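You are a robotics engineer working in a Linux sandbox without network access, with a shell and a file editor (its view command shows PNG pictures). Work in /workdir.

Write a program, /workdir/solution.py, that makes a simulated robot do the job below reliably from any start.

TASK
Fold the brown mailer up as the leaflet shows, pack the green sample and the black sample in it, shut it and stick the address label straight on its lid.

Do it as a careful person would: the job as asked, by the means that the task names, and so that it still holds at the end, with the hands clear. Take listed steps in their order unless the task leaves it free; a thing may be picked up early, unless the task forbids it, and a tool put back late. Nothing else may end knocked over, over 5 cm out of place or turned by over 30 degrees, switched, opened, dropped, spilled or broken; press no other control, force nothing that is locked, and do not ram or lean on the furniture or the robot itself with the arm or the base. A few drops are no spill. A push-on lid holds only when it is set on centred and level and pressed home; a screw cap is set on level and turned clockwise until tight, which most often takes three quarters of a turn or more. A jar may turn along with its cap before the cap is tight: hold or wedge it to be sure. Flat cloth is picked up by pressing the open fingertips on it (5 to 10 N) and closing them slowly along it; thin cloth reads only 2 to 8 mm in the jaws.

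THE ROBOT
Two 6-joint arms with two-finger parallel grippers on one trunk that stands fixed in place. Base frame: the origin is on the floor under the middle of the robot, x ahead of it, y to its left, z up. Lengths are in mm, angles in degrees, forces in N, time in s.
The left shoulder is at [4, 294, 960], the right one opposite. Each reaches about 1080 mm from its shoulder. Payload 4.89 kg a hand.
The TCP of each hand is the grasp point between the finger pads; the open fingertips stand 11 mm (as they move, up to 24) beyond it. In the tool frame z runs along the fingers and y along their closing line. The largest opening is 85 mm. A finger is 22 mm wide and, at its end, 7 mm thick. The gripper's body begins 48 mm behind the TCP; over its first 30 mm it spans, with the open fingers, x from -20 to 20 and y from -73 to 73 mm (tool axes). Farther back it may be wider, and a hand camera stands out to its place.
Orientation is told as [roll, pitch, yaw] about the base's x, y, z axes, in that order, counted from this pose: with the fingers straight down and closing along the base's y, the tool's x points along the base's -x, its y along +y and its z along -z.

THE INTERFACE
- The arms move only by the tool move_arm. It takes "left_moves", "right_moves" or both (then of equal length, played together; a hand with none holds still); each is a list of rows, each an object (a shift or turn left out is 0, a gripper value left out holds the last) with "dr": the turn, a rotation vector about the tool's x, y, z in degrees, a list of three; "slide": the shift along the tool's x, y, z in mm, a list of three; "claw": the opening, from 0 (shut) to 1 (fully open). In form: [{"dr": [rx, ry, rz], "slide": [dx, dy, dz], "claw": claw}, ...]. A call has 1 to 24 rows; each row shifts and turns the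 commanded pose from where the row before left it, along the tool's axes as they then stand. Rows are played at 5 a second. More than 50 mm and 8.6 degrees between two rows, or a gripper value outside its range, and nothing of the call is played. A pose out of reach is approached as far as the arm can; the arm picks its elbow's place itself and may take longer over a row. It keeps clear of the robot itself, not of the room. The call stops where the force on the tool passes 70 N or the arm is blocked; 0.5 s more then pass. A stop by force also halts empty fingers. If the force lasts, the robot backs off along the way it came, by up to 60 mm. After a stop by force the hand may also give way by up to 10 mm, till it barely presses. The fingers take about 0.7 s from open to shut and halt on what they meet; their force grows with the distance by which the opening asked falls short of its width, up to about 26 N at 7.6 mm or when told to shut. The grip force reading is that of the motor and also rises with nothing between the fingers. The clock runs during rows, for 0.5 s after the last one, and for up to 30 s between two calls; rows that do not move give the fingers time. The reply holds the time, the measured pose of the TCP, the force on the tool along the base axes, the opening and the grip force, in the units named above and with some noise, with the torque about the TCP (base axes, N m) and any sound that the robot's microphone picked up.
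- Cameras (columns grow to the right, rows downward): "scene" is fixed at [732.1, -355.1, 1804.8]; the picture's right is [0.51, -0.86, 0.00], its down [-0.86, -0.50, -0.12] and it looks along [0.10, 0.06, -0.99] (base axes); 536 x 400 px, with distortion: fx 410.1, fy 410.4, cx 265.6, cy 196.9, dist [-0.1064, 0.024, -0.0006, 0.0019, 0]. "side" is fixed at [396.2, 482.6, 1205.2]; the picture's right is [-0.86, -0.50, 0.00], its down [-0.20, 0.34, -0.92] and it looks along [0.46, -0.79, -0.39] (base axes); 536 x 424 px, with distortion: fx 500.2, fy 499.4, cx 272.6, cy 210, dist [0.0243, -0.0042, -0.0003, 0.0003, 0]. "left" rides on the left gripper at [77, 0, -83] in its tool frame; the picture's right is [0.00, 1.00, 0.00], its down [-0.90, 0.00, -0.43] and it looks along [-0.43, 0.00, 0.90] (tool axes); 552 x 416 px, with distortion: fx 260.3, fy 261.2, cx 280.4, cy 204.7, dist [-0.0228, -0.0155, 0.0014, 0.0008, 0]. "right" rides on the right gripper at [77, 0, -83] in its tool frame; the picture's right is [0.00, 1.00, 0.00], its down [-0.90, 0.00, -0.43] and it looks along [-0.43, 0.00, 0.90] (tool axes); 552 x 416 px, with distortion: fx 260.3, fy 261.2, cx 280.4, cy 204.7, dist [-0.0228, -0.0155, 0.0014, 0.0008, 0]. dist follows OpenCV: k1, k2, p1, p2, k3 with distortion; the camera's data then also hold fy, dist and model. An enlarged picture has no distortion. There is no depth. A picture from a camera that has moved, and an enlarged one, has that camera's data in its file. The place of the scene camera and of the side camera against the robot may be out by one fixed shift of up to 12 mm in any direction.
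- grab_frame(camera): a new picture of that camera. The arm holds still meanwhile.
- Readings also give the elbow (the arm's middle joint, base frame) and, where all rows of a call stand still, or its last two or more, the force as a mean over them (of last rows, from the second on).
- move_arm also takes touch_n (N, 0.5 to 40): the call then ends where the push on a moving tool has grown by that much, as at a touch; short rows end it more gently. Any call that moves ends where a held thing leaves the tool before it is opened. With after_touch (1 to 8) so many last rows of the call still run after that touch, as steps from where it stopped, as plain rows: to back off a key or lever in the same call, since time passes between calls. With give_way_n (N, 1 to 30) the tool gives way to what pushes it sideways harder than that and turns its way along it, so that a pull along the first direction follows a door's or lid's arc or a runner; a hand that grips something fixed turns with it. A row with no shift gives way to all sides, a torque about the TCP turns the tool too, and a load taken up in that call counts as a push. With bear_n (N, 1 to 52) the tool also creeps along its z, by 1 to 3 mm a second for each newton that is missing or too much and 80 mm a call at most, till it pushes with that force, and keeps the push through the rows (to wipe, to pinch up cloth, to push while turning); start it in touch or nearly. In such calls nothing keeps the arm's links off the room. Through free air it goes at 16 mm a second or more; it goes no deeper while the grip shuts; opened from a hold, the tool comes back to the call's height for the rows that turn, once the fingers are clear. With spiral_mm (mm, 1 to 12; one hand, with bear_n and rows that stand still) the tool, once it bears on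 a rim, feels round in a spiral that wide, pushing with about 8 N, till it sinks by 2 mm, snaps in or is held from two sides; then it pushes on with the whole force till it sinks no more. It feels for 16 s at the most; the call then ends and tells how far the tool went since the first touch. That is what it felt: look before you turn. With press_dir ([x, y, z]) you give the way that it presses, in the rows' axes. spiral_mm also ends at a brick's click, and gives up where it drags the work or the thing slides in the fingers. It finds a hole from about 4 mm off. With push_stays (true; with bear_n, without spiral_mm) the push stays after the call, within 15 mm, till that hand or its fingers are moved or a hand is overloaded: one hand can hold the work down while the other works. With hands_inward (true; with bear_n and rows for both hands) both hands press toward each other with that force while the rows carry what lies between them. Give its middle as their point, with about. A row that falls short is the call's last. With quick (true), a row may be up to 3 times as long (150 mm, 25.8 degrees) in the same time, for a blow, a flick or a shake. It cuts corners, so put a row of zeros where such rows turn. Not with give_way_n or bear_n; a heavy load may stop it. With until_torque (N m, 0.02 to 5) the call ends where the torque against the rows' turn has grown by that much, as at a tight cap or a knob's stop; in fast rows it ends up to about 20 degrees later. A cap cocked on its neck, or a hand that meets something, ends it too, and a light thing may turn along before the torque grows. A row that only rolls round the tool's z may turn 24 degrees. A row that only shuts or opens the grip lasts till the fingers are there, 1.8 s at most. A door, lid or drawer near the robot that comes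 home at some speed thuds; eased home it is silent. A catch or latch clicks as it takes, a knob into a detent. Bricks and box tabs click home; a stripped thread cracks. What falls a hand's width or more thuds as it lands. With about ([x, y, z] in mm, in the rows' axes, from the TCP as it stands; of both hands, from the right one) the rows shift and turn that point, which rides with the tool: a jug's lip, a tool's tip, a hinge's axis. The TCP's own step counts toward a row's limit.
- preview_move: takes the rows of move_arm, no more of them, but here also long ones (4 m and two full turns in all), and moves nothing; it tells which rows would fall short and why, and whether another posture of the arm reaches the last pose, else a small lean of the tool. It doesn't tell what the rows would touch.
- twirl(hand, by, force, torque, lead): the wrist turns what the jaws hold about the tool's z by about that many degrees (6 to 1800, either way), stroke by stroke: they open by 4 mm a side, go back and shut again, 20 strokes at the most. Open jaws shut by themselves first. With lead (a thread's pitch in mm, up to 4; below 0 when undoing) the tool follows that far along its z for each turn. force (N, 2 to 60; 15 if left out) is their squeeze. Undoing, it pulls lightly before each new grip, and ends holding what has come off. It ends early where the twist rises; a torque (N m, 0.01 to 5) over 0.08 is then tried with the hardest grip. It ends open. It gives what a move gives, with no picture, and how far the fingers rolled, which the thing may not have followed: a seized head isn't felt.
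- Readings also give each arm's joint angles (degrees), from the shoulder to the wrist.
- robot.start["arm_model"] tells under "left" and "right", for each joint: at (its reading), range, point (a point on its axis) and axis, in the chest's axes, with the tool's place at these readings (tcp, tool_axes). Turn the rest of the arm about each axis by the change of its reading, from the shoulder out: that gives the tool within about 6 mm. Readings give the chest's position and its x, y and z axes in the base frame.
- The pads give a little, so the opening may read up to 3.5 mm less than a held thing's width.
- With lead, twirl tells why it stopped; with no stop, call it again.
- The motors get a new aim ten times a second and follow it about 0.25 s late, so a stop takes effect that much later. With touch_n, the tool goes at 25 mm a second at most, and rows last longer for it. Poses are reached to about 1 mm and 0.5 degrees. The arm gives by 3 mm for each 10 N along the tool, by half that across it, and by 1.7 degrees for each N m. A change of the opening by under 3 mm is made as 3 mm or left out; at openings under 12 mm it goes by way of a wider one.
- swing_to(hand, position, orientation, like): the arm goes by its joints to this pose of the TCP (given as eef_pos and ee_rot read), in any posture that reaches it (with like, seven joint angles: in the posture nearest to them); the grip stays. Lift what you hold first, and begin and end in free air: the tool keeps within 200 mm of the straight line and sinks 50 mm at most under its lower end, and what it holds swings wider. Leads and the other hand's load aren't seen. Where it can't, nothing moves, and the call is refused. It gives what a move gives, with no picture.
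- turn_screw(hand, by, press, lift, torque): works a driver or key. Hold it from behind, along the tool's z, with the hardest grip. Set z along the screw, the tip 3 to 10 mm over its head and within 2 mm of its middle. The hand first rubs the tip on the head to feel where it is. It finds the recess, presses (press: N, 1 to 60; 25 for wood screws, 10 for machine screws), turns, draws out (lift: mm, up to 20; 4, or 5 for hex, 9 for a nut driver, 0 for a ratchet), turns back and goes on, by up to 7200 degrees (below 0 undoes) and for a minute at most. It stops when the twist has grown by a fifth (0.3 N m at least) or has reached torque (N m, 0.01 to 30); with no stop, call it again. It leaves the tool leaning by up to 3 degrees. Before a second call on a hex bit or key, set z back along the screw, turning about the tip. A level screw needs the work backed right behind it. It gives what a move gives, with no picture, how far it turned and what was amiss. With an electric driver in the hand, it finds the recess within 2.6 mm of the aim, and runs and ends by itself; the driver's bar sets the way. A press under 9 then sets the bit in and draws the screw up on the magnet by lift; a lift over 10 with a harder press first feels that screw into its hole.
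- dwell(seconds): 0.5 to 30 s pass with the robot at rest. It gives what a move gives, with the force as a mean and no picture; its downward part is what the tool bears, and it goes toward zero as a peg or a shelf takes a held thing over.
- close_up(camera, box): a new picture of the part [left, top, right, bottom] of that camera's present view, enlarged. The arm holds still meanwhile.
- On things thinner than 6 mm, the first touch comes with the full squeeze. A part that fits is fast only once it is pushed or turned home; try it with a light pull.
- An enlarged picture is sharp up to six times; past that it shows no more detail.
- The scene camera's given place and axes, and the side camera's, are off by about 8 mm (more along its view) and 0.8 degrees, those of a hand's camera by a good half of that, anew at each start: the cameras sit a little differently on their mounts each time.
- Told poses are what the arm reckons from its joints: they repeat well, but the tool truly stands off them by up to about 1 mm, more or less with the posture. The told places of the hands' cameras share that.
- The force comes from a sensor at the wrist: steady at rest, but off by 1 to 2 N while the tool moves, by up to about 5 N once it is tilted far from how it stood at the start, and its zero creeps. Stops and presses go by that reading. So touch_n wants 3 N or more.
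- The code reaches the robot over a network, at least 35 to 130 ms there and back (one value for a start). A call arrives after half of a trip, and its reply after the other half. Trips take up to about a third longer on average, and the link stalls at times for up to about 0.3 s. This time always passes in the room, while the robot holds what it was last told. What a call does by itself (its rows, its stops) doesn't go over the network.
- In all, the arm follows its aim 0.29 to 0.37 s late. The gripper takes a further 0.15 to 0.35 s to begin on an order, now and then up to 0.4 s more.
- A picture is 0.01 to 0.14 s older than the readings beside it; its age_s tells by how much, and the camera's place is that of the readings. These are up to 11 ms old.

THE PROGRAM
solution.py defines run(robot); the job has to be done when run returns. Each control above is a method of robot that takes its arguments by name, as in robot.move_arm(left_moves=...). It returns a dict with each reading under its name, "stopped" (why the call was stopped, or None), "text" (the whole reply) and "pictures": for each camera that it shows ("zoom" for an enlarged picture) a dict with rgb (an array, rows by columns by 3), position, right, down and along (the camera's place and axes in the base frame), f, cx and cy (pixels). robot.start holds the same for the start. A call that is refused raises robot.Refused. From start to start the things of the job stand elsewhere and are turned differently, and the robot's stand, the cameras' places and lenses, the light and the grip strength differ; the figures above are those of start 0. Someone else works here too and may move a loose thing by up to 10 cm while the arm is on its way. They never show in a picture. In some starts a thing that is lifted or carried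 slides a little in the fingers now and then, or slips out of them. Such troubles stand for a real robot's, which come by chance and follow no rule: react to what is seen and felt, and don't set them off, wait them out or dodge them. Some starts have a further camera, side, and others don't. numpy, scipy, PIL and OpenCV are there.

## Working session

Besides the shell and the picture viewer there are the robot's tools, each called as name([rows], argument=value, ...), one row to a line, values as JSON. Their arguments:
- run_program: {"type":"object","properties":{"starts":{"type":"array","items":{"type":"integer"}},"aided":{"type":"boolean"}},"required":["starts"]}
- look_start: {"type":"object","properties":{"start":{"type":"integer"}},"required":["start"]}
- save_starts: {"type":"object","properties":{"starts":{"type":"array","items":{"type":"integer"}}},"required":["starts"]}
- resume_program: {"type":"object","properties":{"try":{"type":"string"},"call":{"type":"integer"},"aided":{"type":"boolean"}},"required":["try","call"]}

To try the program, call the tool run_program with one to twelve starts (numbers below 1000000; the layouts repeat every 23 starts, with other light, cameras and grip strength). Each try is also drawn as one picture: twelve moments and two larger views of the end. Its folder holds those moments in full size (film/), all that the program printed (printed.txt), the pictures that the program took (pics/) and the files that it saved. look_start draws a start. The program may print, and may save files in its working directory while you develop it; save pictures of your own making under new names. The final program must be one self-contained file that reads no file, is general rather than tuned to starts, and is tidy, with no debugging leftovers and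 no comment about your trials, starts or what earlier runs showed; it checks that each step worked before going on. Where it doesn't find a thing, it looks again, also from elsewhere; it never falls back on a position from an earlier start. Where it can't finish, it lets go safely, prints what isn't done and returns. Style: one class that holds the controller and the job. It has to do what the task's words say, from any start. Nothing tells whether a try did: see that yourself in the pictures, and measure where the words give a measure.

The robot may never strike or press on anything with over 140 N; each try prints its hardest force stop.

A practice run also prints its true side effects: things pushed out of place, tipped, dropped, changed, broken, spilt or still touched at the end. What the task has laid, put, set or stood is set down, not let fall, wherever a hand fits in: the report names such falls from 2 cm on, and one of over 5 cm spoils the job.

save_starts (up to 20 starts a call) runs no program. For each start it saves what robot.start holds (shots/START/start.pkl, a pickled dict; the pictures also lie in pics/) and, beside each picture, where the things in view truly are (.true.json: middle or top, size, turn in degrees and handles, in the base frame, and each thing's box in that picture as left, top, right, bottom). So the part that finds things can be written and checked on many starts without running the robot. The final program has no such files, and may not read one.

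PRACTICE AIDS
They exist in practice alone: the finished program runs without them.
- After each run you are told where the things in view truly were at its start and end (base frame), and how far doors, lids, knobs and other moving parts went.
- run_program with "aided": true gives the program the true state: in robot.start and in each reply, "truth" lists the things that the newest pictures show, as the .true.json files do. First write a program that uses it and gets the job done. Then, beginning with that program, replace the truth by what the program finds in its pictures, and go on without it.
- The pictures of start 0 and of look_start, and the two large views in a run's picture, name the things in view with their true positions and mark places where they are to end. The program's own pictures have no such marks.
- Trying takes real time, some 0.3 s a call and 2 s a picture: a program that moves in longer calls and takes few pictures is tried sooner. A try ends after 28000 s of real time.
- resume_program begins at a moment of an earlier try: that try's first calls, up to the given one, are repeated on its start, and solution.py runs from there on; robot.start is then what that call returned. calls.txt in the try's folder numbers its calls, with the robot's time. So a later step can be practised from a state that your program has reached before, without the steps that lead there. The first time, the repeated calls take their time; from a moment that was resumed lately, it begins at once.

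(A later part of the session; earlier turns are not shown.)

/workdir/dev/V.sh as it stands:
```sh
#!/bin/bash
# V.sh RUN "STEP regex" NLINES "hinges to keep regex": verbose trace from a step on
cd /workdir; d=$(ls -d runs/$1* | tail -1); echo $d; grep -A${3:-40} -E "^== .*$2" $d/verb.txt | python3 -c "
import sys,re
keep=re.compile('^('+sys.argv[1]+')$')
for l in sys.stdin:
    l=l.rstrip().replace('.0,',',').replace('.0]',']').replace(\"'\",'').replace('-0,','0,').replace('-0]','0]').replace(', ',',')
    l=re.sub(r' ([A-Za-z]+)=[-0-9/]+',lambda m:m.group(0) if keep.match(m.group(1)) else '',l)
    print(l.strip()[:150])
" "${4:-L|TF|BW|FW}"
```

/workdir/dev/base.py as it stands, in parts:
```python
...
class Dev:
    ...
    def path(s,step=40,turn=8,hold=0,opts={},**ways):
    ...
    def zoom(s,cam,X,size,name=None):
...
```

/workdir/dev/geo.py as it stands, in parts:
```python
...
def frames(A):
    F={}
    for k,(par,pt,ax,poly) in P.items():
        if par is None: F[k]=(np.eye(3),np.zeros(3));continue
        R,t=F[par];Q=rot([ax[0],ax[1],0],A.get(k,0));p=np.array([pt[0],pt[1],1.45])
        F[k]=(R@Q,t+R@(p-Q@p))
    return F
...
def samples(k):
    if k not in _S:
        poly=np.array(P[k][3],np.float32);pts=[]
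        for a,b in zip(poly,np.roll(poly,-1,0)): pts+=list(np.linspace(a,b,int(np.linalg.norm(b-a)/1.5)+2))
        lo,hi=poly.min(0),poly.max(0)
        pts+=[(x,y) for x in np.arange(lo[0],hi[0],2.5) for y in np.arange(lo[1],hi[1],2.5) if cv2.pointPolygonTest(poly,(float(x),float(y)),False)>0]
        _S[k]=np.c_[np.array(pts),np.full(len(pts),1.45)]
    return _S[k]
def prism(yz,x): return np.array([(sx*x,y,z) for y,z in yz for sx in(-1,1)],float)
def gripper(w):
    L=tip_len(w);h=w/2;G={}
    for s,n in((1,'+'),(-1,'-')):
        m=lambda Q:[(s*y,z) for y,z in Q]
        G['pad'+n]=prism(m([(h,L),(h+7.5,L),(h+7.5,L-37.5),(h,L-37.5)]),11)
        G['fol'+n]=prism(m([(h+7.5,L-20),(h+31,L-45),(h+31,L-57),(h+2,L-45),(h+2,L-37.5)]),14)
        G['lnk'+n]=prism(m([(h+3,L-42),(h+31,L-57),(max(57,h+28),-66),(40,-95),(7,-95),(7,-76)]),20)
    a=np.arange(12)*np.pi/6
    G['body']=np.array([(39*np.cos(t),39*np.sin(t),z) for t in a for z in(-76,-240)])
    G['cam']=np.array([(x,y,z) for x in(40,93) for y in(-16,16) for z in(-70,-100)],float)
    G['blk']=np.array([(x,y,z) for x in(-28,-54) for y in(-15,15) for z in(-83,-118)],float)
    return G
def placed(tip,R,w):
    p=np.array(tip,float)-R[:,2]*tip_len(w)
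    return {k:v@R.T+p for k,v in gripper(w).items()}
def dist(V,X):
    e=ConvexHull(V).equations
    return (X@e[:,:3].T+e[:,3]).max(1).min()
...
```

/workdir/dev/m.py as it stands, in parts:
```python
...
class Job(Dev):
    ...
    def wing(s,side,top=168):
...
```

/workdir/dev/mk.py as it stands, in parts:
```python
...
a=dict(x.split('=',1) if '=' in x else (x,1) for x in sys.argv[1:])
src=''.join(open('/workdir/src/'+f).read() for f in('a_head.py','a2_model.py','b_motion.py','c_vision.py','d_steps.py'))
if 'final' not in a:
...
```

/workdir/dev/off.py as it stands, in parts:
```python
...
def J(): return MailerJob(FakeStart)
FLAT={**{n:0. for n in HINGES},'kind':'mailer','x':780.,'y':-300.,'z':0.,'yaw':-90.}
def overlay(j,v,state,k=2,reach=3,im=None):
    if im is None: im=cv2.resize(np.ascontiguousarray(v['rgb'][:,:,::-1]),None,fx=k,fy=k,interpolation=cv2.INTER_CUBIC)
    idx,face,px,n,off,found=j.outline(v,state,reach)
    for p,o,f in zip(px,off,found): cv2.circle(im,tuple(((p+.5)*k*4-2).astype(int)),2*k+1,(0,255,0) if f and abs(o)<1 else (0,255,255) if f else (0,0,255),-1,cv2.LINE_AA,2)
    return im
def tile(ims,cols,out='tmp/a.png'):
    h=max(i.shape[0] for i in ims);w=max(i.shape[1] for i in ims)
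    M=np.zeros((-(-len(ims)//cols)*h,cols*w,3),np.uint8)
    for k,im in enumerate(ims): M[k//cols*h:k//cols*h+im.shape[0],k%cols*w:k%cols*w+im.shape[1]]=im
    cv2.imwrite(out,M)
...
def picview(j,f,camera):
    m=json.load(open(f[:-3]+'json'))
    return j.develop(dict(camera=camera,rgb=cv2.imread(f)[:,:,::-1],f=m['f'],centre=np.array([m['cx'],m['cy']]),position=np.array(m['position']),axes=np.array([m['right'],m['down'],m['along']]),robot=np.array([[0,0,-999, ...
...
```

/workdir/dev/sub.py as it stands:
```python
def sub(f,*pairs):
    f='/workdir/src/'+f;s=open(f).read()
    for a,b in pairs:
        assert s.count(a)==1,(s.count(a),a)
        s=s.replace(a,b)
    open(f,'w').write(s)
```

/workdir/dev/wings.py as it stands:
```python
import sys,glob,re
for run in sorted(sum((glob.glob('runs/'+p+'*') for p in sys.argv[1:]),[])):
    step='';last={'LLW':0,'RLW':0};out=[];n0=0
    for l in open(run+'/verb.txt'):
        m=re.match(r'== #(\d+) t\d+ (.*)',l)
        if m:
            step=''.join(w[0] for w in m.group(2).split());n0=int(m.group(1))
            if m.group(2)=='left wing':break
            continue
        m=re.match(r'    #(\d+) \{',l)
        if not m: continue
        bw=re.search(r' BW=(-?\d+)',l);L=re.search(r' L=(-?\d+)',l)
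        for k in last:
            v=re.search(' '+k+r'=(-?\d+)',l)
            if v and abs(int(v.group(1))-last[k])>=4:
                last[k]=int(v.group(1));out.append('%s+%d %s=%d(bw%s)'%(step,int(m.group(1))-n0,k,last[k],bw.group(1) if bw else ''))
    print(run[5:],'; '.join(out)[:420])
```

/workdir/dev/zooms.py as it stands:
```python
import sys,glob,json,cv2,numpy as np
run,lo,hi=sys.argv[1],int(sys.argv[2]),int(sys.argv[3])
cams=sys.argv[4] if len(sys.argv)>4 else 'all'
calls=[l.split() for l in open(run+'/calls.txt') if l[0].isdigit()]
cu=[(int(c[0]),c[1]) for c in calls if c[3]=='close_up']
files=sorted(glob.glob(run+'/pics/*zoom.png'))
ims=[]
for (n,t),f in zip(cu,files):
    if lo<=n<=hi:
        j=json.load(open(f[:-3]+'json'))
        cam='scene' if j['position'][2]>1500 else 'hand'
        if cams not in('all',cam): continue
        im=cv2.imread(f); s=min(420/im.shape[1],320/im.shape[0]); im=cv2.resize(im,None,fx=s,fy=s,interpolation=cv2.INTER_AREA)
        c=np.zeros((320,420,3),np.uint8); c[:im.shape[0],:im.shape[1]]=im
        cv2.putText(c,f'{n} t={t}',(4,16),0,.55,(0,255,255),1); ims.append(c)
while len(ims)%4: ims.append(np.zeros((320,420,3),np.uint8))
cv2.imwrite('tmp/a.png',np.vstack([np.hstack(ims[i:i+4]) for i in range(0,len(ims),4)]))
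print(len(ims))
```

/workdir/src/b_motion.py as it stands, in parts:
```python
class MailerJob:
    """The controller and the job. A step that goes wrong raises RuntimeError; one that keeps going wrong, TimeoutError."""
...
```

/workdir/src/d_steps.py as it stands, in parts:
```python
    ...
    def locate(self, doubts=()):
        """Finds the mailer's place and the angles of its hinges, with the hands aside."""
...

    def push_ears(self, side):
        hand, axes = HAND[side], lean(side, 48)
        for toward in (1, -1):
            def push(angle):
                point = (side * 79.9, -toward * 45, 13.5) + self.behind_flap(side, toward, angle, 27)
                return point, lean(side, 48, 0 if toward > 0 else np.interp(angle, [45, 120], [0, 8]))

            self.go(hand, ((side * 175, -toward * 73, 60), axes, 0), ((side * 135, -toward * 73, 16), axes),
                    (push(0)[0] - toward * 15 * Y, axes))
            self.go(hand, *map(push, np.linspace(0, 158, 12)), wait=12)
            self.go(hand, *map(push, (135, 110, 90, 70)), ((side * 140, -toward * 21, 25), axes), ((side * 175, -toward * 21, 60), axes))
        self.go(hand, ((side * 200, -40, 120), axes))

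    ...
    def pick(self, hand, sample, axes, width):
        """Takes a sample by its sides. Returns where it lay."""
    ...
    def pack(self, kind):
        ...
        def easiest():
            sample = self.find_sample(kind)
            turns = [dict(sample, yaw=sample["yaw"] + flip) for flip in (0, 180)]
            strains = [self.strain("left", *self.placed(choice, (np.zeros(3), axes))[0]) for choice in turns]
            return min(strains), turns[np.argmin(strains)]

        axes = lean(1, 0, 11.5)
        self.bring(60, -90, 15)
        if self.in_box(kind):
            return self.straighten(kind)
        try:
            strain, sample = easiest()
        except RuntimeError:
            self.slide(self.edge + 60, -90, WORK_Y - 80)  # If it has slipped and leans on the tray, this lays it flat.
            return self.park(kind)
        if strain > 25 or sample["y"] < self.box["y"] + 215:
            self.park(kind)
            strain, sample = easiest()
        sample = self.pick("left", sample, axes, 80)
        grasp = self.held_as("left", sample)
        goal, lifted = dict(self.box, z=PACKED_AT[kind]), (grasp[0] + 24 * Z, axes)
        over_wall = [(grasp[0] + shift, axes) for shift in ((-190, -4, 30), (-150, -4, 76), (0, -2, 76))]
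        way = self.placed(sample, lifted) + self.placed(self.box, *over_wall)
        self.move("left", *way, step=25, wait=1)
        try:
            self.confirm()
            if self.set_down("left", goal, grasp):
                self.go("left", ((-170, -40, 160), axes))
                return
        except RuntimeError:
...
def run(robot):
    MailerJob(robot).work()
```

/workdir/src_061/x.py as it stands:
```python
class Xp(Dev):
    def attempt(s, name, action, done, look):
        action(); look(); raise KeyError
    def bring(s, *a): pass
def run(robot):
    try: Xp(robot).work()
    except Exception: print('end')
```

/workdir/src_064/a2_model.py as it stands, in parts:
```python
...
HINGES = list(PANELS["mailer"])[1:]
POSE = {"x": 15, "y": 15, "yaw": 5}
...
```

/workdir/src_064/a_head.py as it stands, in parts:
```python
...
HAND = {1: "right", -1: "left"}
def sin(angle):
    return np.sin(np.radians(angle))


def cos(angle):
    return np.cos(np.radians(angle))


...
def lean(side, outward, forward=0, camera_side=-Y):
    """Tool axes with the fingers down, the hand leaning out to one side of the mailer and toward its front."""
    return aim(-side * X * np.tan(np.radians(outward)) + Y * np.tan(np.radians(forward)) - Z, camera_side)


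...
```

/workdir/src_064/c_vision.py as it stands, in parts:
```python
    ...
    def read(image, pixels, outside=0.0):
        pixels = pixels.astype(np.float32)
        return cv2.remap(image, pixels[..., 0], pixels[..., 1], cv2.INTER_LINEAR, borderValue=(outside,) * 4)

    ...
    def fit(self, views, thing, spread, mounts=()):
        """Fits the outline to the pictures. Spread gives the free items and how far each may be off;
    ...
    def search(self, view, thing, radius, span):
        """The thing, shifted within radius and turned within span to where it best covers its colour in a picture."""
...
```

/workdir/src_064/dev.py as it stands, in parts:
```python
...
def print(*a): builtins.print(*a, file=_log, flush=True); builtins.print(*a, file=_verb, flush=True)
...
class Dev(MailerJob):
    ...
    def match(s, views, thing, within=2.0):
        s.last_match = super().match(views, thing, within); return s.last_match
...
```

```bash
cd /workdir && cat > dev/t16.py <<'EOF'
exec(open('/workdir/dev/off.py').read())
def pics(run):
    calls=[l.split() for l in open(run+'/calls.txt') if l[0].isdigit()]
    return dict(zip([int(c[0]) for c in calls if c[3]=='close_up'],sorted(glob.glob(run+'/pics/*zoom.png'))))
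E={f'{s} {e} ear':87 for s in('left','right') for e in('front','back')}
base={**FLAT,'back wall':80,'front wall':82}
R={k:v for k,v in E.items() if 'right' in k}
inner={'right outer wall':90,'right wall top':84,'right inner wall':95}
ims=[]
for run,edge,st in(('runs/065_start113',648,[(268,20,R),(291,20,E),(311,20,{**E,'left outer wall':46}),(327,20,{**E,'left outer wall':46,'right outer wall':46}),(369,60,{**E,'left outer wall':46,**inner})]),
               ('runs/065_start118',598,[(235,20,R),(258,20,E),(278,20,{**E,'left outer wall':46}),(294,20,{**E,'left outer wall':46,'right outer wall':46}),(335,60,{**E,'left outer wall':46,**inner})])):
    P=pics(run);j=J();j.edge=edge
    for c,n in zip(('scene','left','right'),(2,3,4)): pass
    picview(j,P[2],'scene');picview(j,P[4],'left');picview(j,P[5],'right')
    for n,d,sh in st:
        vs=[picview(j,P[n+i],c) for i,c in enumerate(('scene','left','right'))]
        b={**base,**sh,'x':edge+d,'y':-150}
        b=j.search(vs[0],b,80,8)
        for w in(0,20):
            c=j.fit(vs[:1],{**b,'left lid wing':w},POSE)
            for _ in range(2): c=j.fit(vs[:1],c,{**POSE,**{h:15 if 'wing' in h else 4 for h in HINGES}})
            print(run[-3:],n,w,'m%.2f'%j.match(vs[:1],c),' '.join('%s=%.0f'%(k,c[k]) for k in('x','y','yaw','back wall','lid','front wall','left lid wing','right lid wing')))
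        ims.append(cv2.resize(overlay(j,vs[0],c,1),None,fx=.7,fy=.7))
tile(ims,5)
EOF
rm -f tmp/a.png; python3 dev/t16.py
```

```text
113 268 0 m0.92 x=666 y=-144 yaw=-90 back wall=74 lid=0 front wall=76 left lid wing=-3 right lid wing=-0
113 268 20 m0.92 x=666 y=-144 yaw=-90 back wall=74 lid=0 front wall=76 left lid wing=-3 right lid wing=-0
113 291 0 m0.91 x=666 y=-144 yaw=-91 back wall=76 lid=0 front wall=79 left lid wing=9 right lid wing=-0
113 291 20 m0.92 x=666 y=-144 yaw=-91 back wall=76 lid=0 front wall=79 left lid wing=9 right lid wing=-0
113 311 0 m0.85 x=668 y=-143 yaw=-92 back wall=77 lid=-1 front wall=78 left lid wing=14 right lid wing=-1
113 311 20 m0.85 x=668 y=-143 yaw=-92 back wall=77 lid=-1 front wall=78 left lid wing=14 right lid wing=-1
113 327 0 m0.89 x=667 y=-142 yaw=-92 back wall=77 lid=-1 front wall=78 left lid wing=13 right lid wing=-0
113 327 20 m0.89 x=667 y=-142 yaw=-92 back wall=77 lid=-1 front wall=78 left lid wing=13 right lid wing=-0
113 369 0 m0.76 x=712 y=-144 yaw=-91 back wall=86 lid=3 front wall=80 left lid wing=-41 right lid wing=1
113 369 20 m0.89 x=712 y=-143 yaw=-91 back wall=88 lid=1 front wall=80 left lid wing=12 right lid wing=-0
118 235 0 m0.93 x=616 y=-155 yaw=-90 back wall=76 lid=2 front wall=79 left lid wing=-0 right lid wing=6
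118 235 20 m0.93 x=616 y=-155 yaw=-90 back wall=76 lid=2 front wall=79 left lid wing=-0 right lid wing=6
118 258 0 m0.97 x=617 y=-156 yaw=-90 back wall=76 lid=1 front wall=79 left lid wing=10 right lid wing=6
118 258 20 m0.97 x=617 y=-156 yaw=-90 back wall=76 lid=1 front wall=79 left lid wing=10 right lid wing=6
118 278 0 m0.95 x=617 y=-156 yaw=-90 back wall=76 lid=1 front wall=78 left lid wing=11 right lid wing=6
118 278 20 m0.95 x=617 y=-156 yaw=-90 back wall=76 lid=1 front wall=78 left lid wing=11 right lid wing=6
118 294 0 m0.97 x=617 y=-156 yaw=-90 back wall=77 lid=0 front wall=78 left lid wing=11 right lid wing=6
118 294 20 m0.96 x=617 y=-156 yaw=-90 back wall=77 lid=0 front wall=78 left lid wing=11 right lid wing=6
118 335 0 m0.98 x=661 y=-155 yaw=-90 back wall=87 lid=1 front wall=83 left lid wing=12 right lid wing=6
118 335 20 m0.98 x=661 y=-155 yaw=-90 back wall=87 lid=1 front wall=83 left lid wing=12 right lid wing=6
```

View /workdir/tmp/a.png

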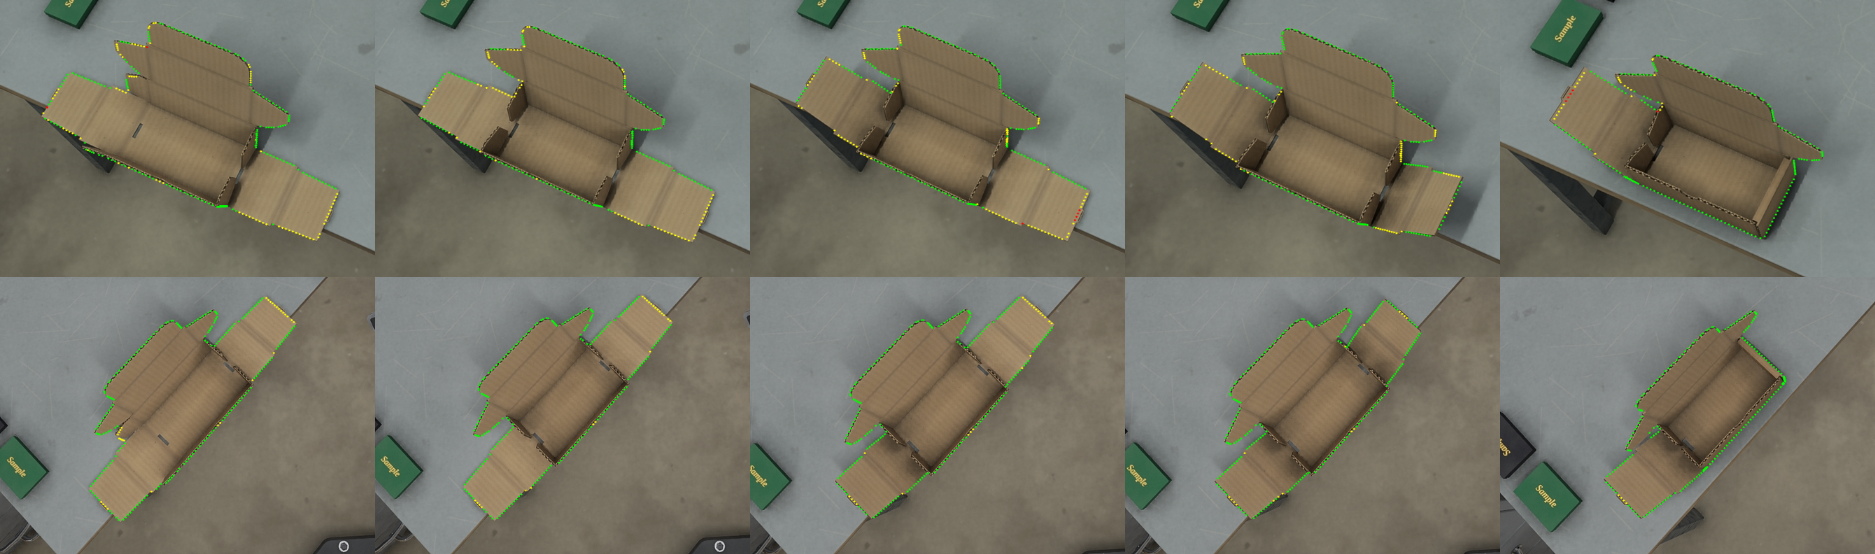

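```bash
cd /workdir
cat > dev/t17.py <<'EOF'
import sys; sys.path.insert(0,'/workdir/dev')
import geo
exec(open('/workdir/dev/off.py').read())
bf=MailerJob.behind_flap
def clearance(push,BW,side=-1):
    n='l' if side<0 else 'r'; res={}
    for a in np.linspace(0,158,24):
        tip,axes=push(a)
        A={'K':BW,'F':80,'Ek'+n:a,'Ef'+n:88}
        F=geo.frames(A);G=geo.placed(tip,axes,0)
        for k in('W'+n,'O'+n,'P'+n,'I'+n,'L','K','F','Ef'+n):
            Xs=geo.samples(k)@F[k][0].T+F[k][1]
            d,g=min((geo.dist(V,Xs)-1.45,g) for g,V in G.items())
            if k not in res or d<res[k][0]: res[k]=(d,g,a)
        d=min(V[:,2].min() for g,V in G.items() if not g.startswith('pad'))
        if 'tab' not in res or d<res['tab'][0]: res['tab']=(d,'',a)
    return ' '.join('%s:%.1f(%s@%d)'%(k,*v) for k,v in res.items() if v[0]<14)
side=-1;toward=-1
for name,out,fw,rad in (('now',lambda a:48,lambda a:np.interp(a,[45,120],[0,8]),lambda a:27),
   ('54',lambda a:np.interp(a,[50,100],[54,48]),lambda a:np.interp(a,[45,120],[0,8]),lambda a:27),
   ('58',lambda a:np.interp(a,[50,100],[58,48]),lambda a:np.interp(a,[45,120],[0,8]),lambda a:27),
   ('56 f8',lambda a:np.interp(a,[50,100],[56,48]),lambda a:8,lambda a:27),
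   ('48 f16',lambda a:48,lambda a:np.interp(a,[45,120],[16,8]),lambda a:27),
   ('55 f16',lambda a:np.interp(a,[50,100],[55,48]),lambda a:np.interp(a,[45,120],[16,8]),lambda a:27),
   ):
    def push(a): return (side*79.9,-toward*45,13.5)+bf(side,toward,a,rad(a)),lean(side,out(a),fw(a))
    for BW in(74,79,86): print(name,BW,clearance(push,BW))
EOF
python3 dev/t17.py
```

```text
now 74 Wl:5.9(blk@158) Ol:3.0(pad+@109) K:6.1(pad+@158) Efl:4.8(fol+@130)
now 79 Wl:5.6(blk@158) Ol:3.0(pad+@109) L:13.0(lnk-@158) K:6.1(pad+@158) Efl:4.8(fol+@130)
now 86 Wl:0.1(body@158) Ol:3.0(pad+@109) L:8.8(lnk-@158) K:5.5(fol+@158) Efl:4.8(fol+@130)
54 74 Wl:5.9(blk@158) Ol:2.8(pad+@82) Pl:13.4(fol+@48) Il:11.5(fol+@41) K:6.1(pad+@158) Efl:4.8(fol+@130)
54 79 Wl:5.6(blk@158) Ol:2.8(pad+@82) Pl:13.4(fol+@48) Il:11.5(fol+@41) L:13.0(lnk-@158) K:6.1(pad+@158) Efl:4.8(fol+@130)
54 86 Wl:0.1(body@158) Ol:2.8(pad+@82) Pl:13.4(fol+@48) Il:11.5(fol+@41) L:8.8(lnk-@158) K:5.5(fol+@158) Efl:4.8(fol+@130)
58 74 Wl:5.9(blk@158) Ol:2.7(pad+@48) Pl:10.4(fol+@0) Il:7.6(fol+@48) K:6.1(pad+@158) Efl:4.8(fol+@130) tab:11.0(@48)
58 79 Wl:5.6(blk@158) Ol:2.7(pad+@48) Pl:10.4(fol+@0) Il:7.6(fol+@48) L:13.0(lnk-@158) K:6.1(pad+@158) Efl:4.8(fol+@130) tab:11.0(@48)
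58 86 Wl:0.1(body@158) Ol:2.7(pad+@48) Pl:10.4(fol+@0) Il:7.6(fol+@48) L:8.8(lnk-@158) K:5.5(fol+@158) Efl:4.8(fol+@130) tab:11.0(@48)
56 f8 74 Wl:5.9(blk@158) Ol:2.4(pad+@27) Pl:10.5(fol+@48) Il:8.5(fol+@6) K:6.1(pad+@158) Efl:4.8(fol+@130) tab:12.3(@0)
56 f8 79 Wl:5.6(blk@158) Ol:2.4(pad+@27) Pl:10.5(fol+@48) Il:8.5(fol+@6) L:13.0(lnk-@158) K:6.1(pad+@158) Efl:4.8(fol+@130) tab:12.3(@0)
56 f8 86 Wl:0.1(body@158) Ol:2.4(pad+@27) Pl:10.5(fol+@48) Il:8.5(fol+@6) L:8.8(lnk-@158) K:5.5(fol+@158) Efl:4.8(fol+@130) tab:12.3(@0)
48 f16 74 Wl:5.9(blk@158) Ol:2.1(pad+@13) Pl:13.9(fol+@0) Il:13.5(fol+@34) K:6.1(pad+@158) Efl:4.8(fol+@130)
48 f16 79 Wl:5.6(blk@158) Ol:2.1(pad+@13) Pl:13.9(fol+@0) Il:13.5(fol+@34) L:13.0(lnk-@158) K:6.1(pad+@158) Efl:4.8(fol+@130)
48 f16 86 Wl:0.1(body@158) Ol:2.1(pad+@13) Pl:13.9(fol+@0) Il:13.5(fol+@34) L:8.8(lnk-@158) K:5.5(fol+@158) Efl:4.8(fol+@130)
55 f16 74 Wl:5.9(blk@158) Ol:1.9(pad+@6) Pl:9.6(fol+@0) Il:8.2(fol+@27) K:6.1(pad+@158) Efl:4.8(fol+@130) tab:12.3(@0)
55 f16 79 Wl:5.6(blk@158) Ol:1.9(pad+@6) Pl:9.6(fol+@0) Il:8.2(fol+@27) L:13.0(lnk-@158) K:6.1(pad+@158) Efl:4.8(fol+@130) tab:12.3(@0)
55 f16 86 Wl:0.1(body@158) Ol:1.9(pad+@6) Pl:9.6(fol+@0) Il:8.2(fol+@27) L:8.8(lnk-@158) K:5.5(fol+@158) Efl:4.8(fol+@130) tab:12.3(@0)
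```

```bash
cd /workdir && cat > dev/t17.py <<'EOF'
import sys; sys.path.insert(0,'/workdir/dev')
import geo
exec(open('/workdir/dev/off.py').read())
bf=MailerJob.behind_flap
def prof(push,BW,side=-1):
    n='l' if side<0 else 'r'; o=[]
    for a in (0,15,30,45,60,75,90,105,120,140,158):
        tip,axes=push(a)
        A={'K':BW,'F':80,'Ek'+n:a,'Ef'+n:88}
        F=geo.frames(A);G=geo.placed(tip,axes,0)
        k='W'+n;Xs=geo.samples(k)@F[k][0].T+F[k][1]
        d,g=min((geo.dist(V,Xs)-1.45,g) for g,V in G.items())
        o.append('%d:%.0f%s'%(a,d,g))
    return ' '.join(o)
side=-1;toward=-1
for name,out,fw,rad in (('now',lambda a:48,lambda a:np.interp(a,[45,120],[0,8]),lambda a:27),
   ('54',lambda a:np.interp(a,[50,100],[54,48]),lambda a:np.interp(a,[45,120],[0,8]),lambda a:27),
   ('48 f16',lambda a:48,lambda a:np.interp(a,[45,120],[16,8]),lambda a:27),
   ):
    def push(a): return (side*79.9,-toward*45,13.5)+bf(side,toward,a,rad(a)),lean(side,out(a),fw(a))
    for BW in(74,79,86): print(name,BW,prof(push,BW))
EOF
python3 dev/t17.py; sed -n 80,120p dev/geo.py; bash dev/V.sh 062_start100 "right ears" 28 "RLW|BW|RBE|RFE|L" | tail -12
```

```text
now 74 0:7lnk- 15:10lnk- 30:10lnk- 45:11lnk- 60:15lnk- 75:20lnk- 90:22lnk- 105:21blk 120:18blk 140:12blk 158:6blk
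now 79 0:8lnk- 15:10lnk- 30:11lnk- 45:9lnk- 60:10lnk- 75:15lnk- 90:17lnk- 105:19lnk- 120:17blk 140:11blk 158:6blk
now 86 0:8lnk- 15:10lnk- 30:11lnk- 45:9lnk- 60:4lnk- 75:7lnk- 90:10lnk- 105:12lnk- 120:12body 140:7body 158:0body
54 74 0:16lnk- 15:18lnk- 30:19fol- 45:17lnk- 60:17lnk- 75:20lnk- 90:22lnk- 105:21blk 120:18blk 140:12blk 158:6blk
54 79 0:16lnk- 15:19lnk- 30:19lnk- 45:18lnk- 60:12lnk- 75:15lnk- 90:17lnk- 105:19lnk- 120:17blk 140:11blk 158:6blk
54 86 0:17lnk- 15:19lnk- 30:20lnk- 45:18lnk- 60:12lnk- 75:7lnk- 90:10lnk- 105:12lnk- 120:12body 140:7body 158:0body
48 f16 74 0:9lnk- 15:13lnk- 30:15lnk- 45:18lnk- 60:21lnk- 75:24lnk- 90:25lnk- 105:22blk 120:18blk 140:12blk 158:6blk
48 f16 79 0:9lnk- 15:12lnk- 30:13lnk- 45:14lnk- 60:17lnk- 75:19lnk- 90:20lnk- 105:20lnk- 120:17blk 140:11blk 158:6blk
48 f16 86 0:8lnk- 15:11lnk- 30:12lnk- 45:11lnk- 60:10lnk- 75:12lnk- 90:13lnk- 105:13lnk- 120:12body 140:7body 158:0body
def draw(A,hands,az=-60,el=25,sc=1.0,size=420,c=(0,20,70)):
    F=frames(A);R=tool(-np.array([np.cos(np.radians(el))*np.cos(np.radians(az)),np.cos(np.radians(el))*np.sin(np.radians(az)),np.sin(np.radians(el))]),[-np.sin(np.radians(az)),np.cos(np.radians(az)),0])
    img=np.full((size,size,3),235,np.uint8);zb=np.full((size,size),1e9);tris=[]
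    for k in P:
        V=np.array([(u,v,z) for u,v in P[k][3] for z in(0,2.9)])@F[k][0].T+F[k][1];tris.append((V,(90,150,200)))
    for h,col in zip(hands,((110,110,110),(170,120,90))):
        tris+=[(V,col) for V in placed(*h).values()]
    Y,X=np.mgrid[:size,:size]
    for V,col in tris:
        Q=(V-c)@R*sc+[size/2,size/2,0];H=ConvexHull(Q)
        for s,e in zip(H.simplices,H.equations):
            if e[2]>-1e-3: continue
            m=np.zeros((size,size),np.uint8);cv2.fillConvexPoly(m,np.round(Q[s,:2]*16).astype(np.int32),1,shift=4)
            ii=np.nonzero(m);z=np.clip(-(e[0]*ii[1]+e[1]*ii[0]+e[3])/e[2],Q[s,2].min(),Q[s,2].max());ok=z<zb[ii];ii=(ii[0][ok],ii[1][ok])
            zb[ii]=z[ok];img[ii]=np.array(col)*(0.7+0.45*(e[:3]@unit([-.4,-.7,-.6])))
    return img
#230 {r: [0,0,1]} [0,0] [619 -151 731 y-89 t0] BW=76 RBE=153 RFE=88 RLW=12
#231 {r: [1,0,0]} [0,0] [619 -151 731 y-89 t0] BW=76 RBE=86 RFE=88 RLW=12
#232 {r: [0,0,0]} [0,0] [619 -151 731 y-89 t0] BW=76 RBE=86 RFE=88
#233 {l: [1,0,-1]} [0,0] [619 -150 731 y-89 t0] RBE=86 RFE=88 RLW=12
#234 {r: [1,1,1],l: [1,0,-3]} [0,0] [619 -150 731 y-89 t0] RBE=86 RFE=88 RLW=12
#237 t359 locate d21 y-149 yaw-89.2 err(-1.2 0.7 -0.2) m0.92 BW=76 RFE=88/88 RBE=90/86
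== #237 t359 left ears
#238 {r: [1,0,1]} [0,0] [619 -150 731 y-89 t0] BW=76 RBE=86 RFE=88 RLW=12
#242 {r: [1,0,1]} [0,0] [619 -150 731 y-89 t0] BW=76 RBE=86 RFE=88 RLW=12
#243 {r: [0,-1,29]} [0,0] [619 -150 731 y-89 t0] BW=76 RBE=86 RFE=88 RLW=12
#244 {r: [-1,-1,34]} [0,0] [619 -150 731 y-89 t0] BW=76 RBE=86 RFE=88 RLW=12
#245 {l: [2,-1,-2]} [0,0] [619 -150 731 y-89 t0] BW=76 RBE=86 RFE=88
```

```bash
cd /workdir && python3 - <<'EOF'
s=open('dev/geo.py').read()
s=s.replace("""    a=np.arange(12)*np.pi/6
""","""        ph=np.arcsin((h-5.7)/57.5)-np.arcsin(36.8/57.5); J=np.array([30.6,-84])+np.array([[np.cos(ph),np.sin(ph)],[-np.sin(ph),np.cos(ph)]])@[31.5,-3.8]
        ring=lambda c,r:[(c[0]+r*np.cos(t),c[1]+r*np.sin(t)) for t in np.arange(8)*np.pi/4]
        G['knu'+n]=prism(m(ring(J,8)+ring((h+31,L-51),7)),14)
    a=np.arange(12)*np.pi/6
""",1)
open('dev/geo.py','w').write(s)
EOF
cat > dev/t17.py <<'EOF'
import sys; sys.path.insert(0,'/workdir/dev')
import geo
exec(open('/workdir/dev/off.py').read())
print(geo.gripper(0)['knu+'][:,1].max(),geo.gripper(85)['knu+'][:,1].max())
bf=MailerJob.behind_flap
def prof(push,BW,side=-1):
    n='l' if side<0 else 'r'; o=[];low=99
    for a in (0,15,30,45,60,75,90,105,120,140,158):
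        tip,axes=push(a)
        A={'K':BW,'F':80,'Ek'+n:a,'Ef'+n:88}
        F=geo.frames(A);G=geo.placed(tip,axes,0)
        k='W'+n;Xs=geo.samples(k)@F[k][0].T+F[k][1]
        d,g=min((geo.dist(V,Xs)-1.45,g) for g,V in G.items())
        low=min(low,min(V[:,2].min() for g,V in G.items() if not g.startswith('pad'))-2.9)
        o.append('%d:%.0f%s'%(a,d,g[:2]))
    return ' '.join(o)+' low %.1f'%low
side=-1;toward=-1
I=np.interp
for name,out,fw,rad in (('now',lambda a:48,lambda a:I(a,[45,120],[0,8]),lambda a:27),
   ('55',lambda a:I(a,[60,110],[55,48]),lambda a:I(a,[45,120],[0,8]),lambda a:27),
   ('55 f8',lambda a:I(a,[60,110],[55,48]),lambda a:8,lambda a:27),
   ('54 f10 r30',lambda a:I(a,[60,110],[54,48]),lambda a:10,lambda a:I(a,[30,90],[30,27])),
   ('54 f0-10 r30',lambda a:I(a,[60,110],[54,48]),lambda a:I(a,[0,60],[0,10]),lambda a:I(a,[30,90],[30,27])),
   ):
    def push(a): return (side*79.9,-toward*45,13.5)+bf(side,toward,a,rad(a)),lean(side,out(a),fw(a))
    for BW in(74,79,86): print(name,BW,prof(push,BW))
EOF
python3 dev/t17.py
```

```text
63.39558747203668 80.5
now 74 0:-2kn 15:1kn 30:7kn 45:11ln 60:15ln 75:20ln 90:22ln 105:21bl 120:18bl 140:12bl 158:6bl low 13.7
now 79 0:-1kn 15:1kn 30:2kn 45:7kn 60:10ln 75:15ln 90:17ln 105:19ln 120:17bl 140:11bl 158:6bl low 13.7
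now 86 0:-1kn 15:1kn 30:2kn 45:0kn 60:4ln 75:7ln 90:10ln 105:12ln 120:12bo 140:7bo 158:0bo low 13.7
55 74 0:8kn 15:11kn 30:11kn 45:14kn 60:18ln 75:20ln 90:22ln 105:22bl 120:18bl 140:12bl 158:6bl low 7.4
55 79 0:9kn 15:11kn 30:12kn 45:10kn 60:14kn 75:15ln 90:17ln 105:19ln 120:17bl 140:11bl 158:6bl low 7.4
55 86 0:9kn 15:12kn 30:12kn 45:10kn 60:7kn 75:7ln 90:10ln 105:12ln 120:12bo 140:7bo 158:0bo low 7.4
55 f8 74 0:9kn 15:11kn 30:13kn 45:16kn 60:20ln 75:22ln 90:24ln 105:22bl 120:18bl 140:12bl 158:6bl low 6.8
55 f8 79 0:9kn 15:12kn 30:13kn 45:13kn 60:16kn 75:17ln 90:19ln 105:20ln 120:17bl 140:11bl 158:6bl low 6.8
55 f8 86 0:9kn 15:12kn 30:13kn 45:11kn 60:9kn 75:10ln 90:11ln 105:12ln 120:12bo 140:7bo 158:0bo low 6.8
54 f10 r30 74 0:10kn 15:13kn 30:15kn 45:18kn 60:22ln 75:24ln 90:24ln 105:23bl 120:18bl 140:13bl 158:6bl low 7.6
54 f10 r30 79 0:11kn 15:13kn 30:14kn 45:15kn 60:18ln 75:19ln 90:19ln 105:20ln 120:18bl 140:12bl 158:6bl low 7.6
54 f10 r30 86 0:10kn 15:13kn 30:14kn 45:12kn 60:11kn 75:12ln 90:12ln 105:13ln 120:13bo 140:8bo 158:2bo low 7.6
54 f0-10 r30 74 0:10kn 15:12kn 30:13kn 45:17kn 60:22ln 75:24ln 90:24ln 105:23bl 120:18bl 140:13bl 158:6bl low 7.6
54 f0-10 r30 79 0:10kn 15:13kn 30:13kn 45:14kn 60:18ln 75:19ln 90:19ln 105:20ln 120:18bl 140:12bl 158:6bl low 7.6
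54 f0-10 r30 86 0:11kn 15:13kn 30:14kn 45:11kn 60:11kn 75:12ln 90:12ln 105:13ln 120:13bo 140:8bo 158:2bo low 7.6
```

```bash
cd /workdir && cat src/x.py; cat dev/mk.py; python3 - <<'EOF'
exec(open('dev/sub.py').read())
sub('d_steps.py',
('''    def push_ears(self, side):
        hand, axes = HAND[side], lean(side, 48)
''','''    def push_ears(self, side):
        """Pushes both ears of a side well round. The hand starts low, so that its knuckle passes the lid's wing."""
        hand, axes = HAND[side], lean(side, 55)
'''),
('''                return point, lean(side, 48, 0 if toward > 0 else np.interp(angle, [45, 120], [0, 8]))
''','''                return point, lean(side, np.interp(angle, [60, 110], [55, 48]), 0 if toward > 0 else np.interp(angle, [45, 120], [0, 8]))
'''),
('''            strain, sample = easiest()
        sample = self.pick("left", sample, axes, 80)
''','''            strain, sample = easiest()
        self.locate({"left lid wing": 95})
        height = 76 if self.box["left lid wing"] < 15 else 140
        sample = self.pick("left", sample, axes, 80)
'''),
('''((-190, -4, 30), (-150, -4, 76), (0, -2, 76))]''','''((-190, -4, 30), (-160, -4, height), (0, -2, height))]'''),
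)
EOF
```

```text
DROPS = {}
SETS = {731: ((-30, -9, 5), (-62, -2, 0)), 756: ((-68, 0, 0), (-30, -10, 0)), 736: ((-92, 0, 0), (-48, 0, 0)), 763: ((-48, -3, 0), (-108, 0, 0))}
_in = Dev.__init__
def init(s, robot):
    _in(s, robot); x = s.truth['brown mailer']['centre'][0]
    DROPS.update(zip(SAMPLES, SETS[min(SETS, key=lambda k: abs(k - x))]))
Dev.__init__ = init
_mv = Dev.move
def move(s, hand, *way, **o):
    if s.loaded and len(way) == 4 and getattr(s, 'now', None) in DROPS:
        u, v, tw = DROPS.pop(s.now)
        last = way[-1][0] + turn(Z, s.box['yaw']) @ (u, v + 2, 0)
        _mv(s, hand, *way[:3], (last, turn(Z, tw) @ way[-1][1]), **o)
        s.loaded = None; s.grip(hand, 85); s.nudge(hand, 60 * Z)
        raise RuntimeError('forced drop')
    return _mv(s, hand, *way, **o)
Dev.move = move
_pk = Dev.pack
def pack(s, kind):
    s.now = kind; return _pk(s, kind)
Dev.pack = pack
_ly = Dev.lying_in_box
def lying(s, kind):
    r = _ly(s, kind); t = s.truth.get(kind); m = s.truth['brown mailer']
    print('  #%d lying' % s.n, kind, r[0] and (r[1].mean(0)[:2], round(wrap(r[0]['yaw'] - s.box['yaw'], 180))), 'm%.2f' % s.last_match, '| true', turn(Z, -m['yaw']) @ (np.array(t['centre']) - m['centre']), 'yaw', round(wrap(t['yaw'] - m['yaw'], 180)), 'tilt', t.get('tilt'))
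    return r
Dev.lying_in_box = lying
"""mk.py [final] | [stop=STEP] [v=N] [from=RUN:STEP]"""
import sys,pickle,base64,glob
a=dict(x.split('=',1) if '=' in x else (x,1) for x in sys.argv[1:])
src=''.join(open('/workdir/src/'+f).read() for f in('a_head.py','a2_model.py','b_motion.py','c_vision.py','d_steps.py'))
if 'final' not in a:
    src+=open('/workdir/src/dev.py').read()+'STOP=%r\nVERBOSE=%d\n'%(a.get('stop'),int(a.get('v',0)))
    L=[]
    if 'from' in a:
        rs,st=a['from'].split(':')
        for r in rs.split(','):
            d=glob.glob('/workdir/runs/'+r+'*')[0];S=pickle.load(open(d+'/state_%s.pkl'%st.replace(' ','_'),'rb'))
            S['t']=float([l.split()[1] for l in open(d+'/calls.txt') if l.split()[0]==str(S['n'])][0]);L.append(S);print('resume',d.split('/')[-1],'call',S['n'],'t',S['t'])
    src+='import base64\nRESUME=None\nRESUMES=pickle.loads(base64.b64decode(%r))\n'%base64.b64encode(pickle.dumps(L))
    if 'x' in a: src+=open('/workdir/src/x.py').read()
open('/workdir/solution.py','w').write(src);compile(src,'s','exec')
```

```bash
cd /workdir && cp src/x.py dev/x_drops.py && cat > src/x.py <<'EOF'
_lean = lean
_pe = Dev.push_ears
def pe(s, side):
    global lean
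    lean = lambda sd, out, fw=0, cs=-Y: _lean(sd, min(out, 46), fw, cs)
    try: _pe(s, side)
    finally: lean = _lean
Dev.push_ears = pe
EOF
python3 dev/mk.py x
```

```text
(no output)
```

run_program(starts=[113,118], aided=true)

```text
start 113: the program ran to its end; ended at 750 s after 472 calls; force stops 0; side effects: none; picture: runs/066_start113/film.png
truly, at the start (base frame, mm): brown mailer middle [757.0, -318.0, 731.0], turned -72.0 degrees; green sample middle [891.0, -32.0, 738.0], turned 10.0 degrees; brown mailer inside top [761.0, -317.0, 733.0], turned -72.0 degrees; black sample middle [960.0, -127.0, 738.0], turned 152.0 degrees; address label middle [886.0, -549.0, 806.0], turned -112.0 degrees; brown mailer right front ear middle [722.0, -432.0, 731.0], turned to -0.0 degrees (shut 90.0, open 0.0); brown mailer front wall middle [690.0, -340.0, 731.0], turned to 0.0 degrees (shut 90.0, open 0.0); brown mailer left inner wall middle [701.0, -149.0, 731.0], turned to -0.0 degrees (shut 90.0, open 0.0); brown mailer right outer wall middle [793.0, -425.0, 731.0], turned to -0.0 degrees (shut 90.0, open 0.0); brown mailer right wall top middle [803.0, -456.0, 731.0], turned to -0.0 degrees (shut 90.0, open 0.0); brown mailer right inner wall middle [813.0, -487.0, 731.0], turned to -0.0 degrees (shut 90.0, open 0.0); brown mailer left wall top middle [711.0, -179.0, 731.0], turned to -0.0 degrees (shut 90.0, open 0.0); brown mailer left front ear middle [661.0, -247.0, 731.0], turned to -0.0 degrees (shut 90.0, open 0.0); brown mailer left outer wall middle [722.0, -211.0, 731.0], turned to -0.0 degrees (shut 90.0, open 0.0)
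truly, at the end (base frame, mm): brown mailer middle [711.0, -152.0, 731.0], turned -91.0 degrees; green sample middle [712.0, -152.0, 741.0], turned -92.0 degrees; brown mailer inside top [715.0, -152.0, 733.0], turned -91.0 degrees; black sample middle [713.0, -152.0, 758.0], turned -92.0 degrees; address label middle [886.0, -549.0, 806.0], turned -112.0 degrees; brown mailer right wall top middle [710.0, -232.0, 790.0], turned to 93.6 degrees (shut 90.0, open 0.0); brown mailer right front ear middle [686.0, -231.0, 759.0], turned to 89.3 degrees (shut 90.0, open 0.0); brown mailer left wall top middle [713.0, -72.0, 791.0], turned to 89.0 degrees (shut 90.0, open 0.0); brown mailer left front ear middle [689.0, -71.0, 759.0], turned to 89.3 degrees (shut 90.0, open 0.0); brown mailer right outer wall middle [709.0, -235.0, 761.0], turned to 89.5 degrees (shut 90.0, open 0.0); brown mailer right inner wall middle [710.0, -228.0, 761.0], turned to 85.6 degrees (shut 90.0, open 0.0); brown mailer left outer wall middle [713.0, -68.0, 761.0], turned to 89.5 degrees (shut 90.0, open 0.0); brown mailer left inner wall middle [713.0, -75.0, 762.0], turned to 90.3 degrees (shut 90.0, open 0.0); brown mailer right lid wing middle [770.0, -240.0, 829.0], turned to 46.6 degrees (shut 90.0, open 0.0); brown mailer left lid wing middle [774.0, -67.0, 829.0], turned to 47.3 degrees (shut 90.0, open 0.0); brown mailer right back ear middle [743.0, -233.0, 764.0], turned to 89.1 degrees (shut 90.0, open 0.0)
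truly, parts that move: brown mailer right front ear turns from 90 (shut) to 0 (open) degrees: -0 at the start, -17.7 to 157 on the way, 89.3 at the end; brown mailer front wall turns from 90 (shut) to 0 (open) degrees: 0 at the start, 0 to 144.5 on the way, 89.7 at the end; brown mailer left inner wall turns from 90 (shut) to 0 (open) degrees: -0 at the start, -4.8 to 109.3 on the way, 90.3 at the end; brown mailer right outer wall turns from 90 (shut) to 0 (open) degrees: -0 at the start, -0.2 to 91 on the way, 89.5 at the end; brown mailer right wall top turns from 90 (shut) to 0 (open) degrees: -0 at the start, -1.2 to 100.2 on the way, 93.6 at the end; brown mailer right inner wall turns from 90 (shut) to 0 (open) degrees: -0 at the start, -1.2 to 109.1 on the way, 85.6 at the end; brown mailer left wall top turns from 90 (shut) to 0 (open) degrees: -0 at the start, -5.8 to 100.1 on the way, 89 at the end; brown mailer left front ear turns from 90 (shut) to 0 (open) degrees: -0 at the start, -17.7 to 158.1 on the way, 89.3 at the end

start 118: the program ran to its end; ended at 882 s after 577 calls; force stops 0; side effects: none; picture: runs/066_start118/film.png
truly, at the start (base frame, mm): brown mailer middle [736.0, -434.0, 731.0], turned -88.0 degrees; green sample middle [653.0, -154.0, 738.0], turned 96.0 degrees; brown mailer inside top [740.0, -434.0, 733.0], turned -88.0 degrees; black sample middle [792.0, -169.0, 738.0], turned 9.0 degrees; address label middle [792.0, -656.0, 806.0], turned -122.0 degrees; brown mailer right front ear middle [670.0, -534.0, 731.0], turned to -0.0 degrees (shut 90.0, open 0.0); brown mailer front wall middle [665.0, -437.0, 731.0], turned to 0.0 degrees (shut 90.0, open 0.0); brown mailer left inner wall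 middle [730.0, -257.0, 731.0], turned to -0.0 degrees (shut 90.0, open 0.0); brown mailer left wall top middle [731.0, -289.0, 731.0], turned to -0.0 degrees (shut 90.0, open 0.0); brown mailer left front ear middle [663.0, -339.0, 731.0], turned to -0.0 degrees (shut 90.0, open 0.0); brown mailer right outer wall middle [740.0, -547.0, 731.0], turned to -0.0 degrees (shut 90.0, open 0.0); brown mailer right wall top middle [741.0, -580.0, 731.0], turned to -0.0 degrees (shut 90.0, open 0.0); brown mailer left outer wall middle [732.0, -322.0, 731.0], turned to -0.0 degrees (shut 90.0, open 0.0); brown mailer right inner wall middle [742.0, -612.0, 731.0], turned to -0.0 degrees (shut 90.0, open 0.0)
truly, at the end (base frame, mm): brown mailer middle [666.0, -150.0, 731.0], turned -91.0 degrees; green sample middle [667.0, -151.0, 741.0], turned 89.0 degrees; brown mailer inside top [670.0, -150.0, 733.0], turned -91.0 degrees; black sample middle [668.0, -151.0, 758.0], turned -91.0 degrees; address label middle [666.0, -168.0, 790.0], turned -91.0 degrees; brown mailer right wall top middle [665.0, -230.0, 790.0], turned to 93.7 degrees (shut 90.0, open 0.0); brown mailer left wall top middle [667.0, -70.0, 790.0], turned to 94.0 degrees (shut 90.0, open 0.0); brown mailer right front ear middle [640.0, -230.0, 759.0], turned to 89.3 degrees (shut 90.0, open 0.0); brown mailer left front ear middle [643.0, -69.0, 759.0], turned to 89.3 degrees (shut 90.0, open 0.0); brown mailer right outer wall middle [665.0, -233.0, 761.0], turned to 89.5 degrees (shut 90.0, open 0.0); brown mailer left outer wall middle [667.0, -66.0, 761.0], turned to 89.5 degrees (shut 90.0, open 0.0); brown mailer right inner wall middle [665.0, -226.0, 761.0], turned to 85.6 degrees (shut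 90.0, open 0.0); brown mailer right lid wing middle [667.0, -220.0, 768.0], turned to 95.9 degrees (shut 90.0, open 0.0); brown mailer left inner wall middle [667.0, -74.0, 761.0], turned to 85.3 degrees (shut 90.0, open 0.0); brown mailer left lid wing middle [669.0, -80.0, 768.0], turned to 96.1 degrees (shut 90.0, open 0.0); brown mailer right back ear middle [688.0, -230.0, 759.0], turned to 89.3 degrees (shut 90.0, open 0.0)
truly, parts that move: brown mailer right front ear turns from 90 (shut) to 0 (open) degrees: -0 at the start, -21.1 to 154.9 on the way, 89.3 at the end; brown mailer front wall turns from 90 (shut) to 0 (open) degrees: 0 at the start, 0 to 145.9 on the way, 89.1 at the end; brown mailer left inner wall turns from 90 (shut) to 0 (open) degrees: -0 at the start, -0.1 to 100.1 on the way, 85.3 at the end; brown mailer left wall top turns from 90 (shut) to 0 (open) degrees: -0 at the start, -0.1 to 99.3 on the way, 94 at the end; brown mailer left front ear turns from 90 (shut) to 0 (open) degrees: -0 at the start, -21.1 to 157.1 on the way, 89.3 at the end; brown mailer right outer wall turns from 90 (shut) to 0 (open) degrees: -0 at the start, -0.2 to 90.5 on the way, 89.5 at the end; brown mailer right wall top turns from 90 (shut) to 0 (open) degrees: -0 at the start, -0 to 99.9 on the way, 93.7 at the end; brown mailer left outer wall turns from 90 (shut) to 0 (open) degrees: -0 at the start, -0.3 to 90.4 on the way, 89.5 at the end
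```

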